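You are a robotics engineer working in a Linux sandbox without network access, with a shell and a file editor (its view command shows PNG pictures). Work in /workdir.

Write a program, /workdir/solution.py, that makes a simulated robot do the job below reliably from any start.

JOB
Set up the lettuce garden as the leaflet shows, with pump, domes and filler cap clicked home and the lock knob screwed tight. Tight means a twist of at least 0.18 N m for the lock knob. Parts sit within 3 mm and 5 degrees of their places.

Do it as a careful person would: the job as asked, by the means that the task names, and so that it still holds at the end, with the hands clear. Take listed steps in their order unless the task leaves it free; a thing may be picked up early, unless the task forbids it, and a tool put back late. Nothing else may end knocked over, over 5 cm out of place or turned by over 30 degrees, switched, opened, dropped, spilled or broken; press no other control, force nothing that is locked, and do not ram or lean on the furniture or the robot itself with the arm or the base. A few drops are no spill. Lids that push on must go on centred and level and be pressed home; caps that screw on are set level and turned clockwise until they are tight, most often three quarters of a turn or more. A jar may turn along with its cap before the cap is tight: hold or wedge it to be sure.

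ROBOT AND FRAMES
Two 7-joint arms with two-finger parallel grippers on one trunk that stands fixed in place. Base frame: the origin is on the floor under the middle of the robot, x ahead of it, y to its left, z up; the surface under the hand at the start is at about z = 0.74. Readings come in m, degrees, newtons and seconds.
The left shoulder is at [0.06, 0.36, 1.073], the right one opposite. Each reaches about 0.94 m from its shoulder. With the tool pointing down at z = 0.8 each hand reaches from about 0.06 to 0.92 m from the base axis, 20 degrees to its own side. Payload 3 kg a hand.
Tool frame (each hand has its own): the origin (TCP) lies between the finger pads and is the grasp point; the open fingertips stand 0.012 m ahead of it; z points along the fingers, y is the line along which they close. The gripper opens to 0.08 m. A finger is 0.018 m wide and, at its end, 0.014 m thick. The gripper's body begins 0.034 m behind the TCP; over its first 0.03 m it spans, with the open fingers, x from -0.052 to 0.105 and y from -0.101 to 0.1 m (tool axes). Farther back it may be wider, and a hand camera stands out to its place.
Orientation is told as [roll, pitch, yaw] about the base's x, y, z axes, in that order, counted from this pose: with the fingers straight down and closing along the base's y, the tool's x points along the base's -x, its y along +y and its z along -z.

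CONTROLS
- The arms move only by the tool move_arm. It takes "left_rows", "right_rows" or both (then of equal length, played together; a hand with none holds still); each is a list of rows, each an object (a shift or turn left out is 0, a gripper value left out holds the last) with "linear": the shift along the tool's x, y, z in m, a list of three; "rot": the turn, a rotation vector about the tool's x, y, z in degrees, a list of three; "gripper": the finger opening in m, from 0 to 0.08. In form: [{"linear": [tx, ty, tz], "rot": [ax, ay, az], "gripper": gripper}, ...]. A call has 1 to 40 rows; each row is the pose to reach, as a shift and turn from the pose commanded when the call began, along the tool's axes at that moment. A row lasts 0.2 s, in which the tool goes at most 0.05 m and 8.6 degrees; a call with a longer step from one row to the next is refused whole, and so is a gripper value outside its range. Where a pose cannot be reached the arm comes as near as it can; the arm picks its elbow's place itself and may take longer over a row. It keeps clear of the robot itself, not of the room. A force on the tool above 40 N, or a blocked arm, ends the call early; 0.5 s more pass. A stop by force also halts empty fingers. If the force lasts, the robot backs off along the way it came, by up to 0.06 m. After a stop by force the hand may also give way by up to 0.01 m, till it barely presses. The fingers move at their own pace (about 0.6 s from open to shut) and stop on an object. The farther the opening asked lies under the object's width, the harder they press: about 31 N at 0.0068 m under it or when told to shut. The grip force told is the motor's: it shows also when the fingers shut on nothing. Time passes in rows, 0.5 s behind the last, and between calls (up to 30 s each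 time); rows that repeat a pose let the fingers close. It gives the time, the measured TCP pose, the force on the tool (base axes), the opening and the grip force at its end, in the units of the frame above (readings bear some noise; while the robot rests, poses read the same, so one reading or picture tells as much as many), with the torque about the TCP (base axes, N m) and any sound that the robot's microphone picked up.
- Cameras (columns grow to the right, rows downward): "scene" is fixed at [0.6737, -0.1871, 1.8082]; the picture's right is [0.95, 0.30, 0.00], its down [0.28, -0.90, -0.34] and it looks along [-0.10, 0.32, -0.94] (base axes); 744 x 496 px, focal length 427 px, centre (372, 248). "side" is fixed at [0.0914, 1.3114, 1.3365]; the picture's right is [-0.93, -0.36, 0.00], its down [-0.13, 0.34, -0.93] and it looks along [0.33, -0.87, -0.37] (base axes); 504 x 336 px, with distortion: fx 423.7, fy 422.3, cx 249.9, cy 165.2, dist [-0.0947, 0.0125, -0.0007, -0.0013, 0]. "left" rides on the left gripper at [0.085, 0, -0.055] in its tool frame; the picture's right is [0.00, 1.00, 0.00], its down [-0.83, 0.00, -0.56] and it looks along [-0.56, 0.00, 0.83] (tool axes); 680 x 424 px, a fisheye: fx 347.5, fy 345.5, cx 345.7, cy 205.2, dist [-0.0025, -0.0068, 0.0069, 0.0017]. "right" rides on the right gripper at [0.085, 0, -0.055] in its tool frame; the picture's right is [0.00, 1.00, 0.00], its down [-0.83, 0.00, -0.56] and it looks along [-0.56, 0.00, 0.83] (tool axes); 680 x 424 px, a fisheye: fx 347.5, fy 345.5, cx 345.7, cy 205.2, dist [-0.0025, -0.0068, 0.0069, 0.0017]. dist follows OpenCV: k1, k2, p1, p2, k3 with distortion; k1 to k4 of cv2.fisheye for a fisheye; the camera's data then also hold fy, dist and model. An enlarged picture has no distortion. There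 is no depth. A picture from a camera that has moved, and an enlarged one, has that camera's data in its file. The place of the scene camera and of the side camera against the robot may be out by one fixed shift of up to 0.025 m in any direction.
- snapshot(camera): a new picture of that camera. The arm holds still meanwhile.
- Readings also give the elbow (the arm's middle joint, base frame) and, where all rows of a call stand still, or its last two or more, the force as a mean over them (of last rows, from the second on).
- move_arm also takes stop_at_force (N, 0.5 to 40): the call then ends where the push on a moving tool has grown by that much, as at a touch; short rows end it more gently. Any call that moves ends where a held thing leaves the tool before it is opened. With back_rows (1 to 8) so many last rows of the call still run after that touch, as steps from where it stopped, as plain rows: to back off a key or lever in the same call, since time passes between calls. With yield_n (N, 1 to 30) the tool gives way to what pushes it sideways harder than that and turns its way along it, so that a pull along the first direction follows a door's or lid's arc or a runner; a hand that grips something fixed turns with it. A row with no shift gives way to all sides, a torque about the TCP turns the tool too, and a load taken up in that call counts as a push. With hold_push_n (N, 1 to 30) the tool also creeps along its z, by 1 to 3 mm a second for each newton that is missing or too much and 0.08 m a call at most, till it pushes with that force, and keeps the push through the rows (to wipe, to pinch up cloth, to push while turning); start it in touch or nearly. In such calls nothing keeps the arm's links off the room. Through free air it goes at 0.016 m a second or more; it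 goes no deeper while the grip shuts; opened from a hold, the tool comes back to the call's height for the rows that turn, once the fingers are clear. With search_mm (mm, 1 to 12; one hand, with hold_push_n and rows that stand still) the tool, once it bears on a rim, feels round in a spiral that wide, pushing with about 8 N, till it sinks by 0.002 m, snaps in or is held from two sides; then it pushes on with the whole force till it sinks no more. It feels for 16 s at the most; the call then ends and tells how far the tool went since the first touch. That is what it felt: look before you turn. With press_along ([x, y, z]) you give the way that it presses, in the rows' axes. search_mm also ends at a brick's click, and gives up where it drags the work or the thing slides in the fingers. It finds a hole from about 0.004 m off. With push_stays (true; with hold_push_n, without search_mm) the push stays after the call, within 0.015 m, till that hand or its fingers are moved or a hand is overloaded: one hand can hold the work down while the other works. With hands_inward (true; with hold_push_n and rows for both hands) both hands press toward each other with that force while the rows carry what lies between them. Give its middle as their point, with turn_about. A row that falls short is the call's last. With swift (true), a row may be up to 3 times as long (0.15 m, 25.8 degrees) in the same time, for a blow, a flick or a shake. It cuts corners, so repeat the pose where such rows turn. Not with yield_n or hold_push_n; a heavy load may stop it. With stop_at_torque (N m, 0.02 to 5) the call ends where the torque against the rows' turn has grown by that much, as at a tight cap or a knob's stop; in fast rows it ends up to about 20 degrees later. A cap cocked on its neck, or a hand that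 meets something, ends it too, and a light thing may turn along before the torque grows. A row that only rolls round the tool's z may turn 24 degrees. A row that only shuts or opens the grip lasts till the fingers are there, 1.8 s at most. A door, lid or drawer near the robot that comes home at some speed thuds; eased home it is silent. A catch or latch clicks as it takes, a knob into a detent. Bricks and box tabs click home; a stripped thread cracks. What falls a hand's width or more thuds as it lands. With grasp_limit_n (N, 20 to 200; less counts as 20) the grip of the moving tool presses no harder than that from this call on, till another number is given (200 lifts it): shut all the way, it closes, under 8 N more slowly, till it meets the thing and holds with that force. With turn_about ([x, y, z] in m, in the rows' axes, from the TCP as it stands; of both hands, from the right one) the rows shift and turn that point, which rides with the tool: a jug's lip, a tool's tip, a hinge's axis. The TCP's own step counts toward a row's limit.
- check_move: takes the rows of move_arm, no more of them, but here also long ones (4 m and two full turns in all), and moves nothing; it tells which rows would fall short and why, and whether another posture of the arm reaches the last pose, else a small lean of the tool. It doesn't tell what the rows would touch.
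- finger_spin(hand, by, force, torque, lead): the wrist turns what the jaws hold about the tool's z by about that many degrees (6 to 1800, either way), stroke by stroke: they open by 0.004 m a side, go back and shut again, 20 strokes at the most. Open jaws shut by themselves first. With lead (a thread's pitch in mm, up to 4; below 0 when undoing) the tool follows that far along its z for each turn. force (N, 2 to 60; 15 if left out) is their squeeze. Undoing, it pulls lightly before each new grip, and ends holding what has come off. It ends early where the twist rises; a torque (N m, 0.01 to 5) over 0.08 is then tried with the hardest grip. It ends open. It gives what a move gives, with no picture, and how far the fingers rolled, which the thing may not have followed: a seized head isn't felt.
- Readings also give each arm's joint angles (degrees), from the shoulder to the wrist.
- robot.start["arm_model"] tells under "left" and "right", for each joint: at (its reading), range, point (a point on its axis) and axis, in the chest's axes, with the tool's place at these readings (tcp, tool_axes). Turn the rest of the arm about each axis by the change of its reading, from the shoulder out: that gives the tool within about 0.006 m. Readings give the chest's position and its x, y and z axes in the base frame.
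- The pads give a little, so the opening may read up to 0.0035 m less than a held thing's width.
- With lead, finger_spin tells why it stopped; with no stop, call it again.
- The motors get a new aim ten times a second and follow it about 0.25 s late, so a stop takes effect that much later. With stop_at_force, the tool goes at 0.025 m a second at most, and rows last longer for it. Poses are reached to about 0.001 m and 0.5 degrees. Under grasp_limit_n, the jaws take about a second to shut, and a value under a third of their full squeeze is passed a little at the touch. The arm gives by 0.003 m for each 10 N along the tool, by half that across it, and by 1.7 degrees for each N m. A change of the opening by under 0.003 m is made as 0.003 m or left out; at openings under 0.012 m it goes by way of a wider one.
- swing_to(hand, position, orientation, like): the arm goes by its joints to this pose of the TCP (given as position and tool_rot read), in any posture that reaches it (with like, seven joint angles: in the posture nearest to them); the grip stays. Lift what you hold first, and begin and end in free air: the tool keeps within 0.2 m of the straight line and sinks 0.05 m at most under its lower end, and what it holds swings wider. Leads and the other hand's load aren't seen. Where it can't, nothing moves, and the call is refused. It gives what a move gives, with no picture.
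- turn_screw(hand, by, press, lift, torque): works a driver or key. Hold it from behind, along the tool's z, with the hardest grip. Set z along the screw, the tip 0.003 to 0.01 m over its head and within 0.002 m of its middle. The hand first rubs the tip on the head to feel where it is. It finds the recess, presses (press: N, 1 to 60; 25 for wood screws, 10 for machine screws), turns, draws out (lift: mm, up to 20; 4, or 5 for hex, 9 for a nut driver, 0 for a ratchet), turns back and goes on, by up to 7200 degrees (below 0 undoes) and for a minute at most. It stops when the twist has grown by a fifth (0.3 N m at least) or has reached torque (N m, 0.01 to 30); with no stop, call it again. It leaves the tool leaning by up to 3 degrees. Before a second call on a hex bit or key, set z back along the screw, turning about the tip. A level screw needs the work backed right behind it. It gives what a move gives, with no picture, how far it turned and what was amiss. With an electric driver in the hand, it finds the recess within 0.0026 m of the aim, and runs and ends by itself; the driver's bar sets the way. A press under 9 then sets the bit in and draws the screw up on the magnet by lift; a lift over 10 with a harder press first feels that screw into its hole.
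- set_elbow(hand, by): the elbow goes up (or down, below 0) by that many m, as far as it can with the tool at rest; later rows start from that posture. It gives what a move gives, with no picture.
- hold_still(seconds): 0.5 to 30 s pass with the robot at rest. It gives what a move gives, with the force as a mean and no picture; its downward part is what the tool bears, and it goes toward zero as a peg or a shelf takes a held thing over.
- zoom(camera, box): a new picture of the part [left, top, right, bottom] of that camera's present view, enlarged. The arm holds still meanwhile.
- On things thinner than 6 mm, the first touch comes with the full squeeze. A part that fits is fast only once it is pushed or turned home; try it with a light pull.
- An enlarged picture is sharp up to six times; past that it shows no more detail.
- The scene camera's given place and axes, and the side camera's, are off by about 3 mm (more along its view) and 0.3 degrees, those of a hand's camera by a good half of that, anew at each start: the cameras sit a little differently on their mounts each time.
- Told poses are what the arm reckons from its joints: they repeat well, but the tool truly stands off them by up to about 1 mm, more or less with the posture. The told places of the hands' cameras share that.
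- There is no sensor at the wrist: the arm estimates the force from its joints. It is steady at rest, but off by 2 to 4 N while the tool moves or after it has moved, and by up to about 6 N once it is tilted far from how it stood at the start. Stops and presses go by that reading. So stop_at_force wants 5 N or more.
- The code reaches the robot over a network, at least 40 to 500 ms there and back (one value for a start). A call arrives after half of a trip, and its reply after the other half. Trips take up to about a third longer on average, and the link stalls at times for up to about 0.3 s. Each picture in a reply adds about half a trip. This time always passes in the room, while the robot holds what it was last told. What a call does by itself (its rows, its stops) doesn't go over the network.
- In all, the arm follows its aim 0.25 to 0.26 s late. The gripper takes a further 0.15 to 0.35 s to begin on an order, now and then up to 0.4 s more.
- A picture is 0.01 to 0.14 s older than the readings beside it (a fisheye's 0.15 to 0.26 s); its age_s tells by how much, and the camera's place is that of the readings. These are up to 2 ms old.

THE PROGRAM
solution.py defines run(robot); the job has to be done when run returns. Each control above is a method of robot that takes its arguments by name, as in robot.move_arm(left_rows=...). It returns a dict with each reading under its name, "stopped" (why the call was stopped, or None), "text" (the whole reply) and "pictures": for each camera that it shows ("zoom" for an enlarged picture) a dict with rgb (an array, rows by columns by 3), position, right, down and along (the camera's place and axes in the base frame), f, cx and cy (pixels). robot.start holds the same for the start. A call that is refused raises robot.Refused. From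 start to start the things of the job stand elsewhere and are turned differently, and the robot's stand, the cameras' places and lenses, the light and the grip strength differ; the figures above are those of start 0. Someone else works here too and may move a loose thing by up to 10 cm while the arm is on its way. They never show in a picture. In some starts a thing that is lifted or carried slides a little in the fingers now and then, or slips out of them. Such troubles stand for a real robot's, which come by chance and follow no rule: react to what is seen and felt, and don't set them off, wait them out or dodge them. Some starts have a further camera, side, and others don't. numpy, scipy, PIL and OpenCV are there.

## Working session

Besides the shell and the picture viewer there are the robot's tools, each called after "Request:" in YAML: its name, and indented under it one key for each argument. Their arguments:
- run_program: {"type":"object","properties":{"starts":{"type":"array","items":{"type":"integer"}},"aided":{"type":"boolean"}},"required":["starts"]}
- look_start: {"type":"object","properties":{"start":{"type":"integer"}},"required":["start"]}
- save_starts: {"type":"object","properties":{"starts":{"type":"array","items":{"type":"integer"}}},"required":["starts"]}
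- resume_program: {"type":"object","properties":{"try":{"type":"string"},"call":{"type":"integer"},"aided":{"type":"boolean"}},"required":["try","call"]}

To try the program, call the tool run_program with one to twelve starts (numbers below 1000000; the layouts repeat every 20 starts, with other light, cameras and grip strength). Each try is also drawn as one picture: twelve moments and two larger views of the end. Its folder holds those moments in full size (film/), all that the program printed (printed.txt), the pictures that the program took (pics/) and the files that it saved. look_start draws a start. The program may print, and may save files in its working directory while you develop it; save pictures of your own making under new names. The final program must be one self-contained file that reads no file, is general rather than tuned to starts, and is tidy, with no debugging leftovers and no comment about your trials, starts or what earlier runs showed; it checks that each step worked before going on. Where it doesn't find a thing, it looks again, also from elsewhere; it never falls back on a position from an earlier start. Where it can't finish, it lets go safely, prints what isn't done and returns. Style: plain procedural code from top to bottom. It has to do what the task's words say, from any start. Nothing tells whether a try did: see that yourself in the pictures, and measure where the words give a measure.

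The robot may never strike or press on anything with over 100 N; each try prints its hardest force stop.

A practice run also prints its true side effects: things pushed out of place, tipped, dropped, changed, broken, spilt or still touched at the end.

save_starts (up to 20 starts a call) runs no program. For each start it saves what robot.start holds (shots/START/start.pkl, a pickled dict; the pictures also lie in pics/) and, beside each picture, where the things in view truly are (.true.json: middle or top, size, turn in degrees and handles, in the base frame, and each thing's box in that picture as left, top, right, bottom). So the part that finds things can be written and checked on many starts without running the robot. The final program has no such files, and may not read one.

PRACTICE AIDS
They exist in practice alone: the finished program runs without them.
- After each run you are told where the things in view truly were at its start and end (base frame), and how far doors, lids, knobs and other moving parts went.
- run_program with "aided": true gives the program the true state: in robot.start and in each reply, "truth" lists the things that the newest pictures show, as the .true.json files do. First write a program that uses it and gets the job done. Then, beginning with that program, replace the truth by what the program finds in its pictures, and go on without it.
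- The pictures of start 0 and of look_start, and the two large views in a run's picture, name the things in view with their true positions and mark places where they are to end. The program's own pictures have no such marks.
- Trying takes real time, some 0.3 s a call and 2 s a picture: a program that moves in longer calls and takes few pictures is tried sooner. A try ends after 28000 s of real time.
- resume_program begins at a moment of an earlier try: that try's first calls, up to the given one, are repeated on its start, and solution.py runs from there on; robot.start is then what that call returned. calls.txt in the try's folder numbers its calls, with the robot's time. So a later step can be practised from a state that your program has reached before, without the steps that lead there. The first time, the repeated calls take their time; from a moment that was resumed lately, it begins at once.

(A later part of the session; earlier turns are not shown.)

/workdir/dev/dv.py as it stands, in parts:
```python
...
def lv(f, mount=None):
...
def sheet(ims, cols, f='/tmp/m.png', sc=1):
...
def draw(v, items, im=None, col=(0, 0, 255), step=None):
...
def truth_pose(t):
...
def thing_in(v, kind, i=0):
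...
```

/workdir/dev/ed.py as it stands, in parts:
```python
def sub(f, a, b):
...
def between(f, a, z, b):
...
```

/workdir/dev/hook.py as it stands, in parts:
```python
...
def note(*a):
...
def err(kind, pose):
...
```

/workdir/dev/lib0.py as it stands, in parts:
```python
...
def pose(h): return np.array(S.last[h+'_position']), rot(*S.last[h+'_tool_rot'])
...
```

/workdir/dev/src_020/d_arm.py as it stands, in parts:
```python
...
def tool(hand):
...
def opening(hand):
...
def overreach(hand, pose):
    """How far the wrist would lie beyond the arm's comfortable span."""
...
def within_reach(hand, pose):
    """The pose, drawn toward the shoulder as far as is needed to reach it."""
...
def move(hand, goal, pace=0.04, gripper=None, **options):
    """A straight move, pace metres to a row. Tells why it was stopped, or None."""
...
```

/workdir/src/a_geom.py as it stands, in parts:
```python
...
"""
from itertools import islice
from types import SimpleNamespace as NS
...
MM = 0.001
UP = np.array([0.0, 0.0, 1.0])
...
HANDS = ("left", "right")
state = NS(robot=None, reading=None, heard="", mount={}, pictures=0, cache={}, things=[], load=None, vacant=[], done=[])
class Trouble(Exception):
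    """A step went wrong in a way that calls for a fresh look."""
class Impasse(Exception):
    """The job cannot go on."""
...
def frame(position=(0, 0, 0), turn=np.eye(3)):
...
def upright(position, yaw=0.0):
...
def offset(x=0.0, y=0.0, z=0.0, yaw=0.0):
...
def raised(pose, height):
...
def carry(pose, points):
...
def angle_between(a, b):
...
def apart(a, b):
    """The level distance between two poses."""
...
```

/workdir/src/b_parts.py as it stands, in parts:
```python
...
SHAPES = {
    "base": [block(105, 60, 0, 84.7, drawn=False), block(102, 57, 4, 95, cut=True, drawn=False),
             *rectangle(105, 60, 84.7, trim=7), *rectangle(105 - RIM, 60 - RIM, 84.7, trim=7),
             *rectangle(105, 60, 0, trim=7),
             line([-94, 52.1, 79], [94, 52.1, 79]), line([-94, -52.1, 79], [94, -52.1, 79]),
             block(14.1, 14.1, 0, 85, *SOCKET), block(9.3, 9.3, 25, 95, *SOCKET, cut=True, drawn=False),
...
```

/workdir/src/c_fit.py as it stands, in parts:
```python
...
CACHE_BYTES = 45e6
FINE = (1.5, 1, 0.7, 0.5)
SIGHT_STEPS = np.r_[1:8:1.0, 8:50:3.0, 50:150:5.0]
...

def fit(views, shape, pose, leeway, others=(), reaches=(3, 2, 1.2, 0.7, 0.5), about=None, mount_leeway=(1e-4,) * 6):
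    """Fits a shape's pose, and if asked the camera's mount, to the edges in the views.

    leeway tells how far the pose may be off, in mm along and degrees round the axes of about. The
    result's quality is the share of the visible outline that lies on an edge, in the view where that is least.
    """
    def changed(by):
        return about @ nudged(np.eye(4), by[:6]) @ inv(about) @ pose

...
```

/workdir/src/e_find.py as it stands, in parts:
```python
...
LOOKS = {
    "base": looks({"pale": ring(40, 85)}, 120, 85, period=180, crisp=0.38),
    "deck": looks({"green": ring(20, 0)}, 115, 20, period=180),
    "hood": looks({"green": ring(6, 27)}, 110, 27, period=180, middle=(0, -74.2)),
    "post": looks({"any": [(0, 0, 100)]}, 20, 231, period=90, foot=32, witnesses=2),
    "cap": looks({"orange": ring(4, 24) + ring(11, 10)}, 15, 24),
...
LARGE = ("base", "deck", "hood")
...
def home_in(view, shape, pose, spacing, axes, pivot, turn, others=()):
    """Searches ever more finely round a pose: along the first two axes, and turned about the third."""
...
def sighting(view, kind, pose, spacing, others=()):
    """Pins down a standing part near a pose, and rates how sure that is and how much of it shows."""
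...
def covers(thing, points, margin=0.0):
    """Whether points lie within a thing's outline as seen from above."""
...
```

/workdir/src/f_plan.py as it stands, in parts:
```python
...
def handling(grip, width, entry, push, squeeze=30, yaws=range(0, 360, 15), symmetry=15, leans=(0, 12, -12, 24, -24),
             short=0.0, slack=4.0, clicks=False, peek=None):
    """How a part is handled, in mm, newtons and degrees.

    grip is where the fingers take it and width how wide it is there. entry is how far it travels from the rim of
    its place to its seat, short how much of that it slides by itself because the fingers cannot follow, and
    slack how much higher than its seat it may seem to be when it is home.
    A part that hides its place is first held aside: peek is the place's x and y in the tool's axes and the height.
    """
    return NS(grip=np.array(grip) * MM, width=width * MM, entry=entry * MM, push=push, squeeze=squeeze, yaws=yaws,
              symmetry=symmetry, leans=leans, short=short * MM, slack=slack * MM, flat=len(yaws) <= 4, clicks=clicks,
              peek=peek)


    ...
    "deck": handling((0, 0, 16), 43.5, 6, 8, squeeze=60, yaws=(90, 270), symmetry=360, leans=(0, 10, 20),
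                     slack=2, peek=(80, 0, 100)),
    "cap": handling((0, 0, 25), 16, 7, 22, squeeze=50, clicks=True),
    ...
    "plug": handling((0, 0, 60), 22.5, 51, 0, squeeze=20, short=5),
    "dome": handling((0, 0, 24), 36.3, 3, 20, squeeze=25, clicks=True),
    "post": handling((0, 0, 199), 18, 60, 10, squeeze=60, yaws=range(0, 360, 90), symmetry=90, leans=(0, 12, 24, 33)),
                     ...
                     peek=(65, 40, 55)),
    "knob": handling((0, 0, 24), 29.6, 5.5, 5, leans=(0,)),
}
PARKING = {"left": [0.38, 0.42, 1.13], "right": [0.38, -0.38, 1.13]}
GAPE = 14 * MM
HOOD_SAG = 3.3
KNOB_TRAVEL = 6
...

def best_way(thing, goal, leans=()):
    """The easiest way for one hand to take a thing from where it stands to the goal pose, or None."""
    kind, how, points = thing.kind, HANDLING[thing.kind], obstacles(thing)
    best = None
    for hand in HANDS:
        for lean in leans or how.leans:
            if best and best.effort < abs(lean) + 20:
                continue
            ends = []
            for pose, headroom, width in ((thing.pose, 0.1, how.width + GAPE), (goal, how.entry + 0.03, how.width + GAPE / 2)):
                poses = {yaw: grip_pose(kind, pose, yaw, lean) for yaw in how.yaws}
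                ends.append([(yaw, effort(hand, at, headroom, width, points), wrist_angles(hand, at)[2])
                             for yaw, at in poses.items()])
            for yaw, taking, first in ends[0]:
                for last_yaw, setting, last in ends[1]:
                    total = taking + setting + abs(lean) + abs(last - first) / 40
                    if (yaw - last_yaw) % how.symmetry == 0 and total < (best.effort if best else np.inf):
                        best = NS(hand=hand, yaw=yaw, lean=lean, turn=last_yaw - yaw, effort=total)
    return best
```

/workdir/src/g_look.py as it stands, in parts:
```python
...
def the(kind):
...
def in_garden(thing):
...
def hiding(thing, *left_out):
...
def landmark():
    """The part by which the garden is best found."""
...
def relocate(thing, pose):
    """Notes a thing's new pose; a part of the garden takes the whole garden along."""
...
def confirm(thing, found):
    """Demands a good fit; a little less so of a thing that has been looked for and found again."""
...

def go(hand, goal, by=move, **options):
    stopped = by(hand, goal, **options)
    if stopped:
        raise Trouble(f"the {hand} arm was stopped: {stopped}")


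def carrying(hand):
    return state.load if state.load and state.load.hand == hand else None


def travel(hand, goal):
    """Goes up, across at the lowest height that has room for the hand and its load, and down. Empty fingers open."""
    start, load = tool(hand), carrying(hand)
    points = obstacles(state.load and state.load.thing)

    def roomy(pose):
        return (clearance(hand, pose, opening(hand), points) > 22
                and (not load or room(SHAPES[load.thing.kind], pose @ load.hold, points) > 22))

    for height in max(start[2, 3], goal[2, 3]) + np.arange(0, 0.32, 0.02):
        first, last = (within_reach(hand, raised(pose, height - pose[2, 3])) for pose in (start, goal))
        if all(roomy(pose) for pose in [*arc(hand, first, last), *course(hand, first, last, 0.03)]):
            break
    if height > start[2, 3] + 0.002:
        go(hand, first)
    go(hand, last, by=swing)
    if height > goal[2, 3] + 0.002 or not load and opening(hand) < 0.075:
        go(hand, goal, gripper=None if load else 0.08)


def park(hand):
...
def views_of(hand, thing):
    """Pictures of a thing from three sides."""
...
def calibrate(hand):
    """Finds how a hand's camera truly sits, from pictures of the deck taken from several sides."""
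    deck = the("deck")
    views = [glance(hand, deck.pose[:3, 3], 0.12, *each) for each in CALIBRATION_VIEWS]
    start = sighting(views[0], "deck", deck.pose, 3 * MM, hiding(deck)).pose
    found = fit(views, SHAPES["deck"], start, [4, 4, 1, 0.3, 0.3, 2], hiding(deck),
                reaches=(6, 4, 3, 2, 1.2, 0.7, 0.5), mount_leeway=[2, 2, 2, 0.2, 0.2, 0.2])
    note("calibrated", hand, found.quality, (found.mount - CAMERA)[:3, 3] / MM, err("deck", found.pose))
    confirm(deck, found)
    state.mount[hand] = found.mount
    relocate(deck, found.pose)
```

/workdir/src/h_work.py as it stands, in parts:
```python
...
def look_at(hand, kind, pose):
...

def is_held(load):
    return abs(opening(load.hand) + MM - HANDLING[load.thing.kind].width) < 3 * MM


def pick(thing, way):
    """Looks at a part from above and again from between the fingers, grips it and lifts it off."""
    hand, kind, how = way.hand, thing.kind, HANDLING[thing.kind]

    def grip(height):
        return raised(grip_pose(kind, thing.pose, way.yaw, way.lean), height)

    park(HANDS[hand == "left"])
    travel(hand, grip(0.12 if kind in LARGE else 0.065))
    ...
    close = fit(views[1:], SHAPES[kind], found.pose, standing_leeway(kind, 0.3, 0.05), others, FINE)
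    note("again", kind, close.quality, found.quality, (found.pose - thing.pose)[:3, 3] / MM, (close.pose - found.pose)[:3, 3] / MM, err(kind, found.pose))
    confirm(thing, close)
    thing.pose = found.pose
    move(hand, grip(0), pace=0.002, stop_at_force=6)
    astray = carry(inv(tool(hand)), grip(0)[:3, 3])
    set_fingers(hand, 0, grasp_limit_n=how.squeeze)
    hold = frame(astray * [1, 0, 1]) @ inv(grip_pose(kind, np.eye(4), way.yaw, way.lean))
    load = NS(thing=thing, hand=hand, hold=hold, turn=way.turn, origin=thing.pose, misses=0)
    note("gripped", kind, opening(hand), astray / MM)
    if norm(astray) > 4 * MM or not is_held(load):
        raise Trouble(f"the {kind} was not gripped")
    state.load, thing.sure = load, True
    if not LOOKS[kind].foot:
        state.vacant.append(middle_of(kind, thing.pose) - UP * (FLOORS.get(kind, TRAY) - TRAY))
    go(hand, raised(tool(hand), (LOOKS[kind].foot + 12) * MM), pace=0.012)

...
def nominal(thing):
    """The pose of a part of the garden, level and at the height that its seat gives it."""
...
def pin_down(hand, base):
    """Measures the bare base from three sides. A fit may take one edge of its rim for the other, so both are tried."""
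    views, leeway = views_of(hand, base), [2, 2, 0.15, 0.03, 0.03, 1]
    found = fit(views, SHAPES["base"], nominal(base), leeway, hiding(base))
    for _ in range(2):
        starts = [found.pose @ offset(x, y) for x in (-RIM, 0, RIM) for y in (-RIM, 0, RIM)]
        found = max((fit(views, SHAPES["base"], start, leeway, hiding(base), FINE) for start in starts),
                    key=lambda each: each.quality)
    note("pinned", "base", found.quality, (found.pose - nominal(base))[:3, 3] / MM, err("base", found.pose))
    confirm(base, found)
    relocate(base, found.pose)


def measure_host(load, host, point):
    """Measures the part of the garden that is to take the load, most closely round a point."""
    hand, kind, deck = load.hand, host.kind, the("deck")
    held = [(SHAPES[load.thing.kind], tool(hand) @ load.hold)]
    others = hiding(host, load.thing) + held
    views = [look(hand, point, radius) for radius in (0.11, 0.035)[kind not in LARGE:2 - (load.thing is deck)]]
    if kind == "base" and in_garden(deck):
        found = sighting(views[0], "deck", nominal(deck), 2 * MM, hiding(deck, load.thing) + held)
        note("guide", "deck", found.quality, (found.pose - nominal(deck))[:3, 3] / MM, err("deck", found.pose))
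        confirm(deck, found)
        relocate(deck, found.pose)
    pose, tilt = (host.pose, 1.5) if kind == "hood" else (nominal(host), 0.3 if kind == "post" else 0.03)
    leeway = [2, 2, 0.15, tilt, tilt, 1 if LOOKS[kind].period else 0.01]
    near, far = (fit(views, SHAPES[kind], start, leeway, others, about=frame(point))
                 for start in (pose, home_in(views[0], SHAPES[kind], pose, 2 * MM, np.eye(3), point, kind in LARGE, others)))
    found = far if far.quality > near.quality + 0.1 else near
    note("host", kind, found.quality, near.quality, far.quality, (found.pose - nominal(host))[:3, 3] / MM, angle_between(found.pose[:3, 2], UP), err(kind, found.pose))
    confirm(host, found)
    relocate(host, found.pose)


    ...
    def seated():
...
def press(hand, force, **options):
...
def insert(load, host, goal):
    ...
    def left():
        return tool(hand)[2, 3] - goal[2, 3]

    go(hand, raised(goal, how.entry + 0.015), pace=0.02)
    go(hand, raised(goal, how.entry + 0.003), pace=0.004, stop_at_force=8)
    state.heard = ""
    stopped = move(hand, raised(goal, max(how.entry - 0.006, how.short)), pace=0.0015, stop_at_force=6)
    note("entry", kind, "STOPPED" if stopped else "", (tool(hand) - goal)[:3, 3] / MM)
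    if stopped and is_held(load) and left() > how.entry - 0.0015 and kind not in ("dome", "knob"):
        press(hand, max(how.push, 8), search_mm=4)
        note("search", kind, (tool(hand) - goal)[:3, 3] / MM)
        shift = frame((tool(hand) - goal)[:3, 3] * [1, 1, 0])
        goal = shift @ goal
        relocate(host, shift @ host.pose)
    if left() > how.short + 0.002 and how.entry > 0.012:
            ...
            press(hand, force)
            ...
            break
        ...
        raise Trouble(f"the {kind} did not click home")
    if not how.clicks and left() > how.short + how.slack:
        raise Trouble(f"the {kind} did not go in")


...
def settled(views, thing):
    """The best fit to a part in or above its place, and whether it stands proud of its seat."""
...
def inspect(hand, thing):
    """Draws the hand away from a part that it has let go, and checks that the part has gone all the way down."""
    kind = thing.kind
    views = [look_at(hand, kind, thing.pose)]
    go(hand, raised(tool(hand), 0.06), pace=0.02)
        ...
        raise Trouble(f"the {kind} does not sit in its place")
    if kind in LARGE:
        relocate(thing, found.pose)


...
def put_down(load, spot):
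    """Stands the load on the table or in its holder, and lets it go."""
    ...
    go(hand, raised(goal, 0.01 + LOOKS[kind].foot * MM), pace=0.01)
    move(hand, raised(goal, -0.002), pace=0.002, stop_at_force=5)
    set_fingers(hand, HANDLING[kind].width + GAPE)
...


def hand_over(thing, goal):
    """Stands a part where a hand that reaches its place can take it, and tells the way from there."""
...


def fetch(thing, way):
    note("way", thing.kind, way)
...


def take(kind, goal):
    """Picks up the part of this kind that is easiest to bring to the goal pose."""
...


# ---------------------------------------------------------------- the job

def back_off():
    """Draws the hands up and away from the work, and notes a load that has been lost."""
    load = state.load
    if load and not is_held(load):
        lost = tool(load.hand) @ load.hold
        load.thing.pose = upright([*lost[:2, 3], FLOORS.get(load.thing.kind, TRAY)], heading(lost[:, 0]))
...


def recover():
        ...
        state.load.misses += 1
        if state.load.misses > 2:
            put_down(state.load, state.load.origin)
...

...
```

```bash
cd /workdir && cp -r src dev/src_022 && cat > /tmp/e.py <<'E'
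exec(open('/workdir/dev/ed.py').read())
G,H,P='src/g_look.py','src/h_work.py','src/f_plan.py'
between(G,'def go(hand','def travel(','''def carrying(hand):
    return state.load if state.load and state.load.hand == hand else None


def is_held(load):
    return abs(opening(load.hand) - load.opening) < 3 * MM


def go(hand, goal, by=move, **options):
    """A move that has to come to its end, with the load still in its grip."""
    stopped = by(hand, goal, **options)
    if carrying(hand) and not is_held(state.load):
        raise Trouble(f"the {state.load.thing.kind} has slipped")
    if stopped:
        raise Trouble(f"the {hand} arm was stopped: {stopped}")


''')
between(H,'def is_held(load)','def pick(','')
sub(H,'load = NS(thing=thing, hand=hand, hold=hold, turn=way.turn, origin=thing.pose, misses=0)','load = NS(thing=thing, hand=hand, hold=hold, opening=how.width - MM, turn=way.turn, origin=thing.pose, misses=0)')
sub(H,'''    found = fit(views, SHAPES["base"], nominal(base), leeway, hiding(base))
''','''    found = sighting(views[0], "base", nominal(base), 2 * MM, hiding(base))
    found = fit(views, SHAPES["base"], found.pose, leeway, hiding(base))
''')
between(H,'    near, far = (fit(views','    confirm(host, found)','''    reaches = FINE if landmark().kind == "base" else WIDE
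    found = fit(views, SHAPES[kind], pose, leeway, others, reaches, frame(point))
    if kind != "base":
        start = home_in(views[0], SHAPES[kind], pose, 2 * MM, np.eye(3), point, kind in LARGE, others)
        other = fit(views, SHAPES[kind], start, leeway, others, WIDE, frame(point))
        found = other if other.quality > found.quality + 0.1 else found
    note("host", kind, found.quality, (found.pose - nominal(host))[:3, 3] / MM, angle_between(found.pose[:3, 2], UP), err(kind, found.pose))
''')
sub('src/c_fit.py','FINE = (1.5, 1, 0.7, 0.5)','WIDE = (3, 2, 1.2, 0.7, 0.5)\nFINE = (1.5, 1, 0.7, 0.5)')
sub('src/c_fit.py','reaches=(3, 2, 1.2, 0.7, 0.5), about','reaches=WIDE, about')
sub(G,'reaches=(6, 4, 3, 2, 1.2, 0.7, 0.5), mount','reaches=(6, 4, *WIDE), mount')
sub(H,'''left() > how.entry - 0.0015 and kind not in ("dome", "knob"):
        press(hand, max(how.push, 8), search_mm=4)''','''left() > how.entry - (0.004 if kind == "deck" else 0.0015) and how.search:
        press(hand, max(how.push, 8), search_mm=how.search)''')
sub(H,'''    if not how.clicks and left() > how.short + how.slack:
        raise Trouble(f"the {kind} did not go in")''','''    if not how.clicks and not -6 * MM < left() - how.short < how.slack:
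        raise Trouble(f"the {kind} did not come to rest on its seat")''')
sub(P,'short=0.0, slack=4.0, clicks=False, peek=None','short=0.0, slack=4.0, search=4, clicks=False, peek=None')
sub(P,'''    slack how much higher than its seat it may seem to be when it is home.
''','''    slack how much higher than its seat it may seem to be when it is home. search is how far round it may feel.
''')
sub(P,'''clicks=clicks,
              peek=peek)''','''search=search,
              clicks=clicks, peek=peek)''')
sub(P,'slack=2, peek','slack=2, search=2, peek')
sub(P,'squeeze=25, clicks=True','squeeze=25, search=0, clicks=True')
sub(P,'5.5, 5, leans=(0,))','5.5, 5, leans=(0,), search=0)')
sub(P,'GAPE = 14 * MM\n','PASSING_LEANS = (0, 12, 24, 33)\nGAPE = 14 * MM\nDANGLE = 45 * MM\n')
sub(P,'''def best_way(thing, goal, leans=()):
    """The easiest way for one hand to take a thing from where it stands to the goal pose, or None."""''','''def best_way(thing, start, goal, leans=()):
    """The easiest way for one hand to take a thing from one pose to another, or None."""''')
sub(P,'in ((thing.pose, 0.1,','in ((start, 0.1,')
between(H,'    kind = thing.kind\n    views = [look_at','    if kind in LARGE:\n        relocate(thing','''    kind, bar = thing.kind, 0.45 if thing.kind in LARGE else 0.2
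    views = [look_at(hand, kind, thing.pose)]
    go(hand, raised(tool(hand), 0.06), pace=0.02)
    found = settled([*views, look_at(hand, kind, thing.pose)], thing)
    note("placed", kind, found.quality, (found.pose - thing.pose)[:3, 3] / MM, angle_between(found.pose[:3, 2], UP), found.proud, err(kind, thing.pose))
    if found.proud or found.quality < bar + 0.05:
        found = settled(views_of(hand, thing), thing)
        note("REPLACED", kind, found.quality, (found.pose - thing.pose)[:3, 3] / MM, angle_between(found.pose[:3, 2], UP), found.proud, err(kind, thing.pose))
    if found.proud or found.quality < bar:
        thing.host, thing.pose, thing.sure = None, found.pose, found.quality >= bar
        raise Trouble(f"the {kind} does not sit in its place")
''')
sub(H,'move(hand, raised(goal, -0.002), pace=0.002, stop_at_force=5)','move(hand, raised(goal, -0.005), pace=0.002, stop_at_force=5)')
between(H,'def hand_over(','def fetch(','')
between(H,'def take(','# ---------------------------------------------------------------- the job','''def pass_on(thing, goal):
    """Stands a part on a vacant spot from which it gets to its place in one more move, or else in two."""
    spots = [upright(spot) for spot in sorted(state.vacant, key=lambda each: abs(each[1] - goal[1, 3]))
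             if not any(covers(other, spot, LOOKS[thing.kind].radius + 5) for other in state.things)]
    handy = [spot for spot in spots if best_way(thing, spot, goal)]
    onward = (spot for spot in spots if any(best_way(thing, spot, other, PASSING_LEANS) for other in handy))
    for spot in chain(handy, onward):
        way = best_way(thing, thing.pose, spot, PASSING_LEANS)
        if way:
            fetch(thing, way)
            return put_down(state.load, spot @ offset(yaw=way.turn))
    raise Impasse(f"the hands cannot bring the {thing.kind} to its place")


def take(kind, goal):
    """Picks up the part of this kind that is easiest to bring to the goal pose."""
    loose = [thing for thing in state.things if thing.kind == kind and not in_garden(thing)]
    loose = [thing for thing in loose if apart(thing.pose, goal) < 0.01] or loose
    for _ in range(3):
        ways = [(thing, way) for thing in loose for way in [best_way(thing, thing.pose, goal)] if way]
        if ways:
            return fetch(*min(ways, key=lambda each: each[1].effort))
        pass_on(min(loose, key=lambda thing: apart(thing.pose, goal)), goal)
    raise Trouble(f"no hand reaches both the {kind} and its place")


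''')
sub('src/a_geom.py','import islice','import chain, islice')
sub(H,'''def back_off():
    """Draws the hands up and away from the work, and notes a load that has been lost."""
    load = state.load
    if load and not is_held(load):
        lost''','''def lower_back(load):
    """Lowers a load that has slipped and hangs by its tip to where it stood, until it touches."""
    hand, gripped = load.hand, load.origin @ inv(load.hold)
    if apart(tool(hand), gripped) > 3 * MM:
        load.opening, load.hold = opening(hand), frame([0, 0, DANGLE]) @ load.hold
        travel(hand, raised(gripped, DANGLE + (LOOKS[load.thing.kind].foot + 12) * MM))
    move(hand, gripped, pace=0.004, stop_at_force=5)


def back_off():
    """Draws the hands up and away from the work, and notes a load that has been lost."""
    load = state.load
    if load and not is_held(load):
        if opening(load.hand) > 1.5 * MM and state.reading[load.hand + "_grip_force"] > 10:
            lower_back(load)
        lost''')
sub(H,'if state.load.misses > 2:','if state.load.misses > 2 or landmark().kind == "base":')
E
python /tmp/e.py && sed -n '/^def back_off/,/^def install/p' src/h_work.py
```

```text
def back_off():
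    """Draws the hands up and away from the work, and notes a load that has been lost."""
    load = state.load
    if load and not is_held(load):
        if opening(load.hand) > 1.5 * MM and state.reading[load.hand + "_grip_force"] > 10:
            lower_back(load)
        lost = tool(load.hand) @ load.hold
        load.thing.pose = upright([*lost[:2, 3], FLOORS.get(load.thing.kind, TRAY)], heading(lost[:, 0]))
        load.thing.sure, state.load = False, None
    for hand in HANDS:
        if not carrying(hand):
            set_fingers(hand, min(0.08, opening(hand) + GAPE))
        if tool(hand)[2, 3] < PARKING[hand][2] - 0.01:
            move(hand, raised(tool(hand), 0.07), pace=0.008, stop_at_force=20)


def recover():
    back_off()
    if state.load:
        state.load.misses += 1
        if state.load.misses > 2 or landmark().kind == "base":
            put_down(state.load, state.load.origin)
    for thing in state.things:
        if not thing.sure:
            seek(thing)
            break


def install(kind, host, seat):
```

```bash
cd /workdir && cat > /tmp/e.py <<'E'
exec(open('/workdir/dev/ed.py').read())
G,H,P='src/g_look.py','src/h_work.py','src/f_plan.py'
sub(H,'''    move(hand, raised(goal, -0.005), pace=0.002, stop_at_force=5)
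''','''    move(hand, raised(goal, -0.005), pace=0.002, stop_at_force=6)
    if LOOKS[kind].foot and tool(hand)[2, 3] > goal[2, 3] + 0.005:
        press(hand, 8, search_mm=4)
''')
E
python /tmp/e.py; cat > /tmp/v.py <<'E'
exec(open('/workdir/dev/dv.py').read())
ims=[]
for n in (144,148):
    v=lv(glob.glob(f'runs/022_start74/v{n}*.pkl')[0])
    post=[t for t in v.things if t.kind=='post'][0]
    ims.append(draw(v,[(SHAPES['post'],post.pose,[])])); print(v.tool[:3,3],v.rgb.shape)
sheet(ims,2,sc=.7)
E
python /tmp/v.py; grep -n '^   \.\(659\|66[0-9]\|67[7-9]\|68[0-5]\) ' runs/022_start74/log.txt | cut -c1-260
```

```text
[0.69 0.13 1.05] (680, 680, 3)
[0.69 0.13 1.05] (680, 680, 3)
552:   .659 t=940.4 move_arm {'right_rows': 9} p=[0.7482, -0.1997, 1.046] r=[-0.3, 10.1, -170.1] F=[0.1, -1.6, -2.7] M=[0.2, -0.22, -0.07] w=0.0217 g=30.4 E=[0.2601, -0.3278, 1.3291] J=[6, 24, 9, 92, -5, 54, -174] STOP=None | 
553:   .660 t=943.0 swing_to {'hand': 'right', 'position': [0.6851430726550276, 0.12713579195586872, 1.0455672287668973], 'like': [39.90485836523405, 47.409108536536706, 0.0, 51.32114681969932, 0.0, 81.26974464376399, -130.64283832331938], 'orientation': [0.0,
557:   .665 t=946.6 move_arm {'left_rows': 1} p=[0.3801, 0.4198, 1.1296] r=[-0.1, 0.0, 0.0] F=[0.7, -1.5, 1.1] M=[0.09, 0.06, -0.02] w=0.08 g=0.1 E=[-0.0921, 0.333, 1.361] J=[-10, -43, 0, 149, 0, 74, -10] STOP=None | 
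558:   .666 t=950.2 move_arm {'right_rows': 11, 'stop_at_force': 20} p=[0.6853, 0.1257, 1.1144] r=[0.1, 10.2, 170.5] F=[0.9, -1.5, -2.0] M=[0.28, 0.06, 0.13] w=0.0217 g=30.8 E=[0.2969, -0.1621, 1.1791] J=[40, 56, 0, 27, -7, 90, -131] STOP=None | 
559:   .667 t=951.9 move_arm {'right_rows': 1} p=[0.6669, 0.1126, 1.131] r=[0.1, 10.2, 170.6] F=[1.0, 0.1, -1.8] M=[0.14, 0.02, -0.03] w=0.0217 g=31.2 E=[0.2642, -0.1811, 1.255] J=[43, 42, -6, 51, -3, 81, -132] STOP=None | 
560:   .668 t=955.9 swing_to {'hand': 'right', 'position': [0.38, -0.38, 1.13], 'like': [-3.5584987664719296, -43.8580147816602, 0.0, 149.0131274910219, 0.0, 74.84488729063831, -3.5584987664719296], 'orientation': [0.0, 0.0, 0.0]} p=[0.3802, -0.3796, 1.1302] r
561:   .669 t=957.3 move_arm {'left_rows': 4} p=[0.3799, 0.4203, 1.2015] r=[-0.1, -0.1, 0.0] F=[1.9, -0.5, -0.2] M=[0.05, 0.14, -0.19] w=0.08 g=0.1 E=[-0.0911, 0.334, 1.3621] J=[-10, -42, 0, 138, 0, 85, -10] STOP=None | 
566:   .677 t=969.4 swing_to {'hand': 'left', 'position': [0.38, 0.42, 1.179], 'like': [-10.63695113571711, -42.81213258943171, 0.0, 141.23395701436388, 0.0, 81.57817557506783, -10.63695113571711], 'orientation': [0.0, 0.0, 0.0]} p=[0.3798, 0.4198, 1.179] r=[0
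567:   .678 t=970.7 move_arm {'left_rows': 4} p=[0.3802, 0.4199, 1.1301] r=[0.0, 0.2, 0.2] F=[0.4, -1.8, 2.9] M=[0.22, -0.06, 0.17] w=0.08 g=0.1 E=[-0.0909, 0.3342, 1.3611] J=[-10, -43, 0, 148, 0, 75, -10] STOP=None | 
568:   .679 t=974.6 swing_to {'hand': 'right', 'position': [0.6634195781423655, 0.10988161859889911, 1.1303], 'like': [39.87543600312747, 39.96107304030583, 0.0, 51.60067239616804, 0.0, 88.43825456352614, -131.04894277694726], 'orientation': [-0.27919936243838
569:   .680 t=976.2 move_arm {'right_rows': 5} p=[0.6856, 0.1267, 1.0454] r=[-0.3, 9.8, 170.7] F=[-0.3, -0.4, -1.0] M=[0.13, -0.28, 0.04] w=0.0216 g=31.4 E=[0.282, -0.1769, 1.2269] J=[40, 47, 0, 53, -8, 73, -130] STOP=None | 
572:   .685 t=980.5 move_arm {'right_rows': 4} p=[0.6952, 0.1032, 1.0413] r=[0.2, 11.1, 171.2] F=[0.0, -0.2, -2.3] M=[0.13, 0.05, 0.03] w=0.0216 g=30.9 E=[0.2801, -0.1881, 1.242] J=[38, 44, 0, 59, -8, 69, -131] STOP=None | 
```

View /tmp/m.png

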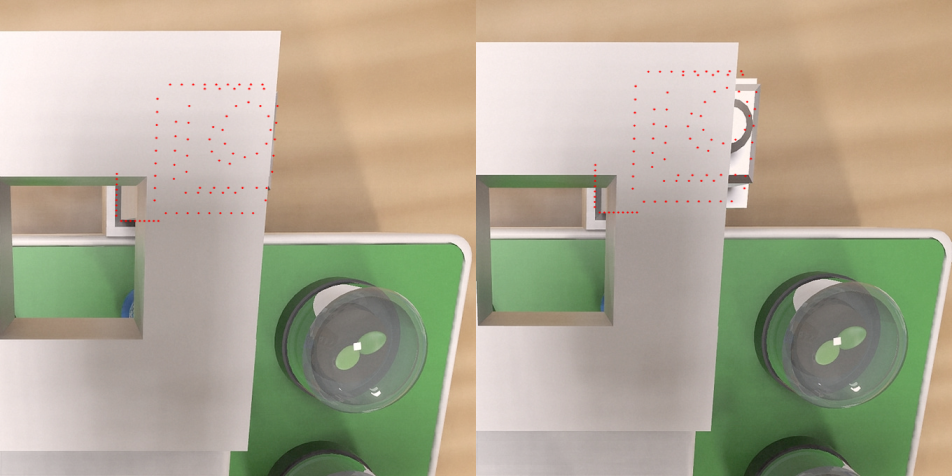

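```bash
cd /workdir && cat > /tmp/e.py <<'E'
exec(open('/workdir/dev/ed.py').read())
G,H,P='src/g_look.py','src/h_work.py','src/f_plan.py'
between(H,'        aside = (host.pose @ seat)','    park(HANDS[load.hand','''        shifts = [(host.pose @ seat)[:3, 3] - carry(seated(), [x, side * y, 0.03]) for side in (1, -1)]
        asides = [frame(shift * [1, 1, 0] + UP * height) @ seated() for shift in shifts]
        hover = within_reach(load.hand, min(asides, key=lambda pose: overreach(load.hand, pose)))
''')
E
python /tmp/e.py; cat > /tmp/t.py <<'E'
exec(open('/workdir/dev/dv.py').read())
def note(*a): pass
def err(*a): return ''
for run in sys.argv[1:]:
    fs = sorted(glob.glob(run + '/*_glance.pkl'))
    V = [v for v in map(lv, fs[12:30]) if v.things and abs(v.radius - 0.142) < .012 and norm(v.aim[:2] - thing_in(v, 'base').pose[:2, 3]) < .03]
    out=[]
    for views in (V[:3], V[3:6]):
        if len(views) < 3: continue
        state.things = views[0].things; base = the('base'); p0=base.pose
        tp = [truth_pose(t)[1] for t in views[0].truth if 'base' in t['name']][0]
        views_of=lambda h,t: views
        for d in ((0,0,0),(5,-4,2)):
            base.pose=p0@offset(d[0],d[1],0,d[2])
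            try: pin_down('left',base); out.append(str(((base.pose-tp)[:2,3]/MM).round(1)))
            except Trouble: out.append('trouble')
    print(run[-11:],*out,flush=True)
E
OMP_NUM_THREADS=1 python /tmp/t.py runs/02[12]_start*; dev/mk.sh dev/m_run.py
```

```text
021_start66
021_start68 [-0.5 -0.4] [-0.5 -0.4] [-0.4 -0.5] [-0.4 -0.5]
021_start70 [-0.6 -0.1] [-0.6 -0.1] [-1.6 -0.1] [-1.6 -0.1]
021_start71 [0.  0.3] [0.  0.3] [0.2 0.3] [0.2 0.3]
021_start72 [0.1 0.5] [0.1 0.5] [0.1 0.5] [0.1 0.5]
021_start78 [ 0.3 -0.9] [ 0.3 -0.9] [ 1.2 -0.9] [ 1.2 -0.9]
022_start68 [-0.5  0.1] [-0.5  0. ] [-0.4 -0.1] [-0.4 -0.1]
022_start73 [-0.   0.5] [-0.   0.5] [0.  0.3] [0.  0.3]
022_start74 [-0.2 -0.3] [-0.2 -0.3] [-0.  -0.2] [-0.  -0.2]
022_start75 [0.9 0. ] [0.9 0. ] [ 0.8 -0.1] [ 0.8 -0.1]
022_start76 [-1.3  0.1] [-1.3  0.1] [-1.1 -0. ] [-1.1 -0. ]
022_start77 [-0.7  0.5] [-0.7  0.5] [-0.4  0.5] [-0.4  0.5]
1478 solution.py
```

Request:
run_program:
  starts: [68,74,77,79,80,81]
  aided: true

```text
start 68: the program ran to its end; ended at 1271 s after 724 calls; force stops 0; side effects: none; picture: runs/023_start68/film.png
truly, at the start (base frame, m): garden base middle [0.589, 0.05, 0.782], turned 86.0 degrees; grow deck middle [0.671, 0.352, 0.757], turned -90.0 degrees; water gauge middle [0.634, 0.212, 0.785], turned -90.0 degrees; grow basket middle [0.571, 0.424, 0.771], turned -90.0 degrees; seed plug middle [0.512, 0.424, 0.774], turned -90.0 degrees; grow basket middle [0.571, 0.356, 0.771], turned -90.0 degrees; seed plug middle [0.512, 0.356, 0.774], turned -90.0 degrees; grow basket middle [0.571, 0.288, 0.771], turned -90.0 degrees; seed plug middle [0.512, 0.288, 0.774], turned -90.0 degrees; grow basket middle [0.571, 0.22, 0.771],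 turned -90.0 degrees; seed plug middle [0.512, 0.22, 0.774], turned -90.0 degrees; lamp post middle [0.741, -0.365, 0.859], turned -82.0 degrees; lamp hood middle [0.674, -0.232, 0.757], turned -82.0 degrees; water pump middle [0.699, 0.213, 0.768], turned -90.0 degrees; grow dome middle [0.528, -0.174, 0.762], turned -82.0 degrees; grow dome middle [0.538, -0.24, 0.762], turned -82.0 degrees
truly, at the end (base frame, m): garden base middle [0.589, 0.05, 0.782], turned 86.0 degrees; grow deck middle [0.604, 0.049, 0.832], turned 86.0 degrees; water gauge middle [0.568, 0.051, 0.811], turned -94.0 degrees; grow basket middle [0.575, -0.011, 0.812], turned -94.0 degrees; seed plug middle [0.575, -0.011, 0.819], turned -93.0 degrees; grow basket middle [0.628, -0.015, 0.812], turned -139.0 degrees; seed plug middle [0.628, -0.016, 0.819], turned -62.0 degrees; grow basket middle [0.636, 0.11, 0.812], turned -48.0 degrees; seed plug middle [0.636, 0.11, 0.819], turned -64.0 degrees; grow basket middle [0.582, 0.113, 0.812], turned -50.0 degrees; seed plug middle [0.582, 0.113, 0.819], turned -80.0 degrees; lamp post middle [0.531, 0.054, 0.881], turned -94.0 degrees; lamp hood middle [0.583, 0.051, 0.978], turned 86.0 degrees; water pump middle [0.603, 0.049, 0.77], turned -93.0 degrees; grow dome middle [0.582, 0.113, 0.855], turned -87.0 degrees; grow dome middle [0.636, 0.11, 0.855], turned -40.0 degrees
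At the post: the post did not come to rest on its seat.
At the post: the post did not come to rest on its seat.
At the post: the post did not come to rest on its seat.
The lettuce garden is set up.

start 74: the program ran to its end; ended at 1182 s after 701 calls; force stops 0; side effects: none; picture: runs/023_start74/film.png
truly, at the start (base frame, m): garden base middle [0.707, 0.101, 0.782], turned -99.0 degrees; grow deck middle [0.762, 0.415, 0.757], turned -90.0 degrees; water gauge middle [0.725, 0.275, 0.785], turned -90.0 degrees; grow basket middle [0.662, 0.487, 0.771], turned -90.0 degrees; seed plug middle [0.603, 0.487, 0.774], turned -90.0 degrees; grow basket middle [0.662, 0.419, 0.771], turned -90.0 degrees; seed plug middle [0.603, 0.419, 0.774], turned -90.0 degrees; grow basket middle [0.662, 0.351, 0.771], turned -90.0 degrees; seed plug middle [0.603, 0.351, 0.774], turned -90.0 degrees; grow basket middle [0.662, 0.283, 0.771], turned -90.0 degrees; seed plug middle [0.603, 0.283, 0.774], turned -90.0 degrees; lamp post middle [0.84, -0.329, 0.859], turned -80.0 degrees; lamp hood middle [0.769, -0.197, 0.757], turned -80.0 degrees; water pump middle [0.79, 0.275, 0.768], turned -90.0 degrees; grow dome middle [0.561, -0.025, 0.758], turned 46.0 degrees; grow dome middle [0.633, -0.209, 0.762], turned -80.0 degrees
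truly, at the end (base frame, m): garden base middle [0.707, 0.101, 0.782], turned -99.0 degrees; grow deck middle [0.694, 0.103, 0.832], turned -99.0 degrees; water gauge middle [0.729, 0.098, 0.811], turned -84.0 degrees; grow basket middle [0.659, 0.047, 0.812], turned -99.0 degrees; seed plug middle [0.712, 0.038, 0.819], turned -84.0 degrees; grow basket middle [0.731, 0.16, 0.812], turned -54.0 degrees; seed plug middle [0.659, 0.046, 0.819], turned -114.0 degrees; grow basket middle [0.678, 0.169, 0.812], turned -53.0 degrees; seed plug middle [0.678, 0.169, 0.819], turned -114.0 degrees; grow basket middle [0.711, 0.038, 0.812], turned -54.0 degrees; seed plug middle [0.73, 0.16, 0.819], turned -84.0 degrees; lamp post middle [0.765, 0.091, 0.881], turned -99.0 degrees; lamp hood middle [0.713, 0.099, 0.978], turned -99.0 degrees; water pump middle [0.693, 0.103, 0.77], turned -99.0 degrees; grow dome middle [0.678, 0.169, 0.855], turned 37.0 degrees; grow dome middle [0.731, 0.16, 0.855], turned -44.0 degrees
The lettuce garden is set up.

start 77: the program ran to its end; ended at 1581 s after 872 calls; force stops 0; side effects: none; picture: runs/023_start77/film.png
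truly, at the start (base frame, m): garden base middle [0.484, 0.002, 0.782], turned -76.0 degrees; grow deck middle [0.612, 0.315, 0.757], turned -90.0 degrees; water gauge middle [0.575, 0.175, 0.785], turned -90.0 degrees; grow basket middle [0.512, 0.387, 0.771], turned -90.0 degrees; seed plug middle [0.453, 0.387, 0.774], turned -90.0 degrees; grow basket middle [0.512, 0.319, 0.771], turned -90.0 degrees; seed plug middle [0.453, 0.319, 0.774], turned -90.0 degrees; grow basket middle [0.512, 0.251, 0.771], turned -90.0 degrees; seed plug middle [0.453, 0.251, 0.774], turned -90.0 degrees; grow basket middle [0.512, 0.183, 0.771], turned -90.0 degrees; seed plug middle [0.453, 0.183, 0.774], turned -90.0 degrees; lamp post middle [0.658, -0.448, 0.859], turned -91.0 degrees; lamp hood middle [0.612, -0.306, 0.757], turned -91.0 degrees; water pump middle [0.64, 0.175, 0.768], turned -90.0 degrees; grow dome middle [0.646, -0.103, 0.758], turned -85.0 degrees; grow dome middle [0.476, -0.292, 0.762], turned -91.0 degrees
truly, at the end (base frame, m): garden base middle [0.476, 0.01, 0.782], turned -76.0 degrees; grow deck middle [0.463, 0.007, 0.832], turned -77.0 degrees; water gauge middle [0.498, 0.015, 0.811], turned -92.0 degrees; grow basket middle [0.423, 0.06, 0.812], turned -120.0 degrees; seed plug middle [0.423, 0.061, 0.819], turned -60.0 degrees; grow basket middle [0.475, 0.073, 0.812], turned -122.0 degrees; seed plug middle [0.476, 0.073, 0.819], turned -62.0 degrees; grow basket middle [0.451, -0.06, 0.812], turned -122.0 degrees; seed plug middle [0.452, -0.06, 0.819], turned -63.0 degrees; grow basket middle [0.503, -0.047, 0.812], turned -108.0 degrees; seed plug middle [0.504, -0.046, 0.819], turned -48.0 degrees; lamp post middle [0.533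, 0.025, 0.881], turned 14.0 degrees; lamp hood middle [0.481, 0.014, 0.976], turned -76.0 degrees; water pump middle [0.462, 0.007, 0.77], turned -77.0 degrees; grow dome middle [0.503, -0.047, 0.855], turned -88.0 degrees; grow dome middle [0.451, -0.06, 0.855], turned -93.0 degrees
At the post: the post has slipped.
At the knob: the knob is not where it was.
At the knob: the knob is not where it was.
At the knob: the knob is not where it was.
At the knob: the knob did not come to rest on its seat.
At the knob: the knob did not come to rest on its seat.
At the knob: the knob did not come to rest on its seat.
At the knob: the knob did not come to rest on its seat.
Stopped: the knob could not be set in its place. Not done: knob.

start 79: the program ran to its end; ended at 1234 s after 655 calls; force stops 0; side effects: none; picture: runs/023_start79/film.png
truly, at the start (base frame, m): garden base middle [0.703, -0.005, 0.782], turned 27.0 degrees; grow deck middle [0.762, 0.315, 0.757], turned -90.0 degrees; water gauge middle [0.725, 0.175, 0.785], turned -90.0 degrees; grow basket middle [0.662, 0.387, 0.771], turned -90.0 degrees; seed plug middle [0.603, 0.387, 0.774], turned -90.0 degrees; grow basket middle [0.662, 0.319, 0.771], turned -90.0 degrees; seed plug middle [0.603, 0.319, 0.774], turned -90.0 degrees; grow basket middle [0.662, 0.251, 0.771], turned -90.0 degrees; seed plug middle [0.603, 0.251, 0.774], turned -90.0 degrees; grow basket middle [0.662, 0.183, 0.771], turned -90.0 degrees; seed plug middle [0.603, 0.183, 0.774], turned -90.0 degrees; lamp post middle [0.801, -0.421, 0.859], turned -86.0 degrees; lamp hood middle [0.744, -0.283, 0.757], turned -86.0 degrees; water pump middle [0.79, 0.175, 0.768], turned -90.0 degrees; grow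 dome middle [0.602, -0.216, 0.762], turned -86.0 degrees; grow dome middle [0.607, -0.281, 0.762], turned -86.0 degrees
truly, at the end (base frame, m): garden base middle [0.703, -0.005, 0.782], turned 27.0 degrees; grow deck middle [0.711, -0.018, 0.832], turned 27.0 degrees; water gauge middle [0.695, 0.014, 0.811], turned -122.0 degrees; grow basket middle [0.669, -0.071, 0.812], turned -107.0 degrees; seed plug middle [0.67, -0.072, 0.819], turned -62.0 degrees; grow basket middle [0.644, -0.023, 0.812], turned -108.0 degrees; seed plug middle [0.644, -0.024, 0.819], turned -63.0 degrees; grow basket middle [0.779, -0.013, 0.812], turned -169.0 degrees; seed plug middle [0.779, -0.014, 0.819], turned -108.0 degrees; grow basket middle [0.754, 0.035, 0.812], turned -123.0 degrees; seed plug middle [0.754, 0.034, 0.819], turned -91.0 degrees; lamp post middle [0.676, 0.047, 0.881], turned -63.0 degrees; lamp hood middle [0.7, 0.001, 0.978], turned 27.0 degrees; water pump middle [0.71, -0.018, 0.77], turned -152.0 degrees; grow dome middle [0.754, 0.035, 0.855], turned -103.0 degrees; grow dome middle [0.779, -0.013, 0.855], turned -50.0 degrees
The lettuce garden is set up.

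start 80: the program ran to its end; ended at 1274 s after 685 calls; force stops 0; side effects: none; picture: runs/023_start80/film.png
truly, at the start (base frame, m): garden base middle [0.588, 0.155, 0.782], turned -84.0 degrees; grow deck middle [0.612, 0.465, 0.757], turned -90.0 degrees; water gauge middle [0.575, 0.325, 0.785], turned -90.0 degrees; grow basket middle [0.512, 0.537, 0.771], turned -90.0 degrees; seed plug middle [0.453, 0.537, 0.774], turned -90.0 degrees; grow basket middle [0.512, 0.469, 0.771], turned -90.0 degrees; seed plug middle [0.453, 0.469, 0.774], turned -90.0 degrees; grow basket middle [0.512, 0.401, 0.771], turned -90.0 degrees; seed plug middle [0.453, 0.401, 0.774], turned -90.0 degrees; grow basket middle [0.512, 0.333, 0.771], turned -90.0 degrees; seed plug middle [0.453, 0.333, 0.774], turned -90.0 degrees; lamp post middle [0.656, -0.269, 0.859], turned -91.0 degrees; lamp hood middle [0.611, -0.126, 0.757], turned -91.0 degrees; water pump middle [0.64, 0.325, 0.768], turned -90.0 degrees; grow dome middle [0.457, 0.064, 0.758], turned -30.0 degrees; grow dome middle [0.475, -0.112, 0.762], turned -91.0 degrees
truly, at the end (base frame, m): garden base middle [0.587, 0.155, 0.782], turned -84.0 degrees; grow deck middle [0.574, 0.154, 0.832], turned -84.0 degrees; water gauge middle [0.61, 0.158, 0.811], turned -100.0 degrees; grow basket middle [0.607, 0.096, 0.812], turned -84.0 degrees; seed plug middle [0.606, 0.096, 0.819], turned -84.0 degrees; grow basket middle [0.554, 0.089, 0.812], turned -128.0 degrees; seed plug middle [0.554, 0.089, 0.819], turned -113.0 degrees; grow basket middle [0.595, 0.218, 0.812], turned -130.0 degrees; seed plug middle [0.595, 0.217, 0.819], turned -114.0 degrees; grow basket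 middle [0.541, 0.212, 0.812], turned -41.0 degrees; seed plug middle [0.541, 0.212, 0.819], turned -52.0 degrees; lamp post middle [0.646, 0.161, 0.881], turned -84.0 degrees; lamp hood middle [0.594, 0.155, 0.978], turned -85.0 degrees; water pump middle [0.573, 0.154, 0.77], turned -84.0 degrees; grow dome middle [0.541, 0.212, 0.855], turned -25.0 degrees; grow dome middle [0.595, 0.218, 0.855], turned -45.0 degrees
The lettuce garden is set up.

start 81: the program ran to its end; ended at 1335 s after 711 calls; force stops 0; side effects: none; picture: runs/023_start81/film.png
truly, at the start (base frame, m): garden base middle [0.641, 0.156, 0.782], turned -7.0 degrees; grow deck middle [0.717, 0.445, 0.757], turned -87.0 degrees; water gauge middle [0.688, 0.304, 0.785], turned -87.0 degrees; grow basket middle [0.613, 0.512, 0.771], turned -87.0 degrees; seed plug middle [0.554, 0.508, 0.774], turned -87.0 degrees; grow basket middle [0.617, 0.444, 0.771], turned -87.0 degrees; seed plug middle [0.558, 0.44, 0.774], turned -87.0 degrees; grow basket middle [0.62, 0.376, 0.771], turned -87.0 degrees; seed plug middle [0.562, 0.372, 0.774], turned -87.0 degrees; grow basket middle [0.624, 0.308, 0.771], turned -87.0 degrees; seed plug middle [0.566, 0.304, 0.774], turned -87.0 degrees; lamp post middle [0.755, -0.273, 0.859], turned -93.0 degrees; lamp hood middle [0.717, -0.129, 0.757], turned -93.0 degrees; water pump middle [0.753, 0.307, 0.768], turned -87.0 degrees; grow dome middle [0.719, 0.031, 0.758], turned -104.0 degrees; grow dome middle [0.582, -0.109, 0.762], turned -93.0 degrees
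truly, at the end (base frame, m): garden base middle [0.636, 0.156, 0.782], turned -10.0 degrees; grow deck middle [0.634, 0.142, 0.832], turned -10.0 degrees; water gauge middle [0.641, 0.177, 0.811], turned -37.0 degrees; grow basket middle [0.691, 0.105, 0.812], turned -23.0 degrees; seed plug middle [0.701, 0.157, 0.819], turned -83.0 degrees; grow basket middle [0.578, 0.179, 0.812], turned -51.0 degrees; seed plug middle [0.691, 0.105, 0.819], turned -68.0 degrees; grow basket middle [0.569, 0.128, 0.812], turned -82.0 degrees; seed plug middle [0.569, 0.128, 0.819], turned -51.0 degrees; grow basket middle [0.7, 0.158, 0.812], turned -54.0 degrees; seed plug middle [0.578, 0.18, 0.819], turned -51.0 degrees; lamp post middle [0.646, 0.214, 0.881], turned -100.0 degrees; lamp hood middle [0.637, 0.163, 0.978], turned -11.0 degrees; water pump middle [0.633, 0.142, 0.77], turned -10.0 degrees; grow dome middle [0.7, 0.158, 0.855], turned -144.0 degrees; grow dome middle [0.578, 0.179, 0.855], turned -103.0 degrees
At the post: the deck is not where it was.
The lettuce garden is set up.
```

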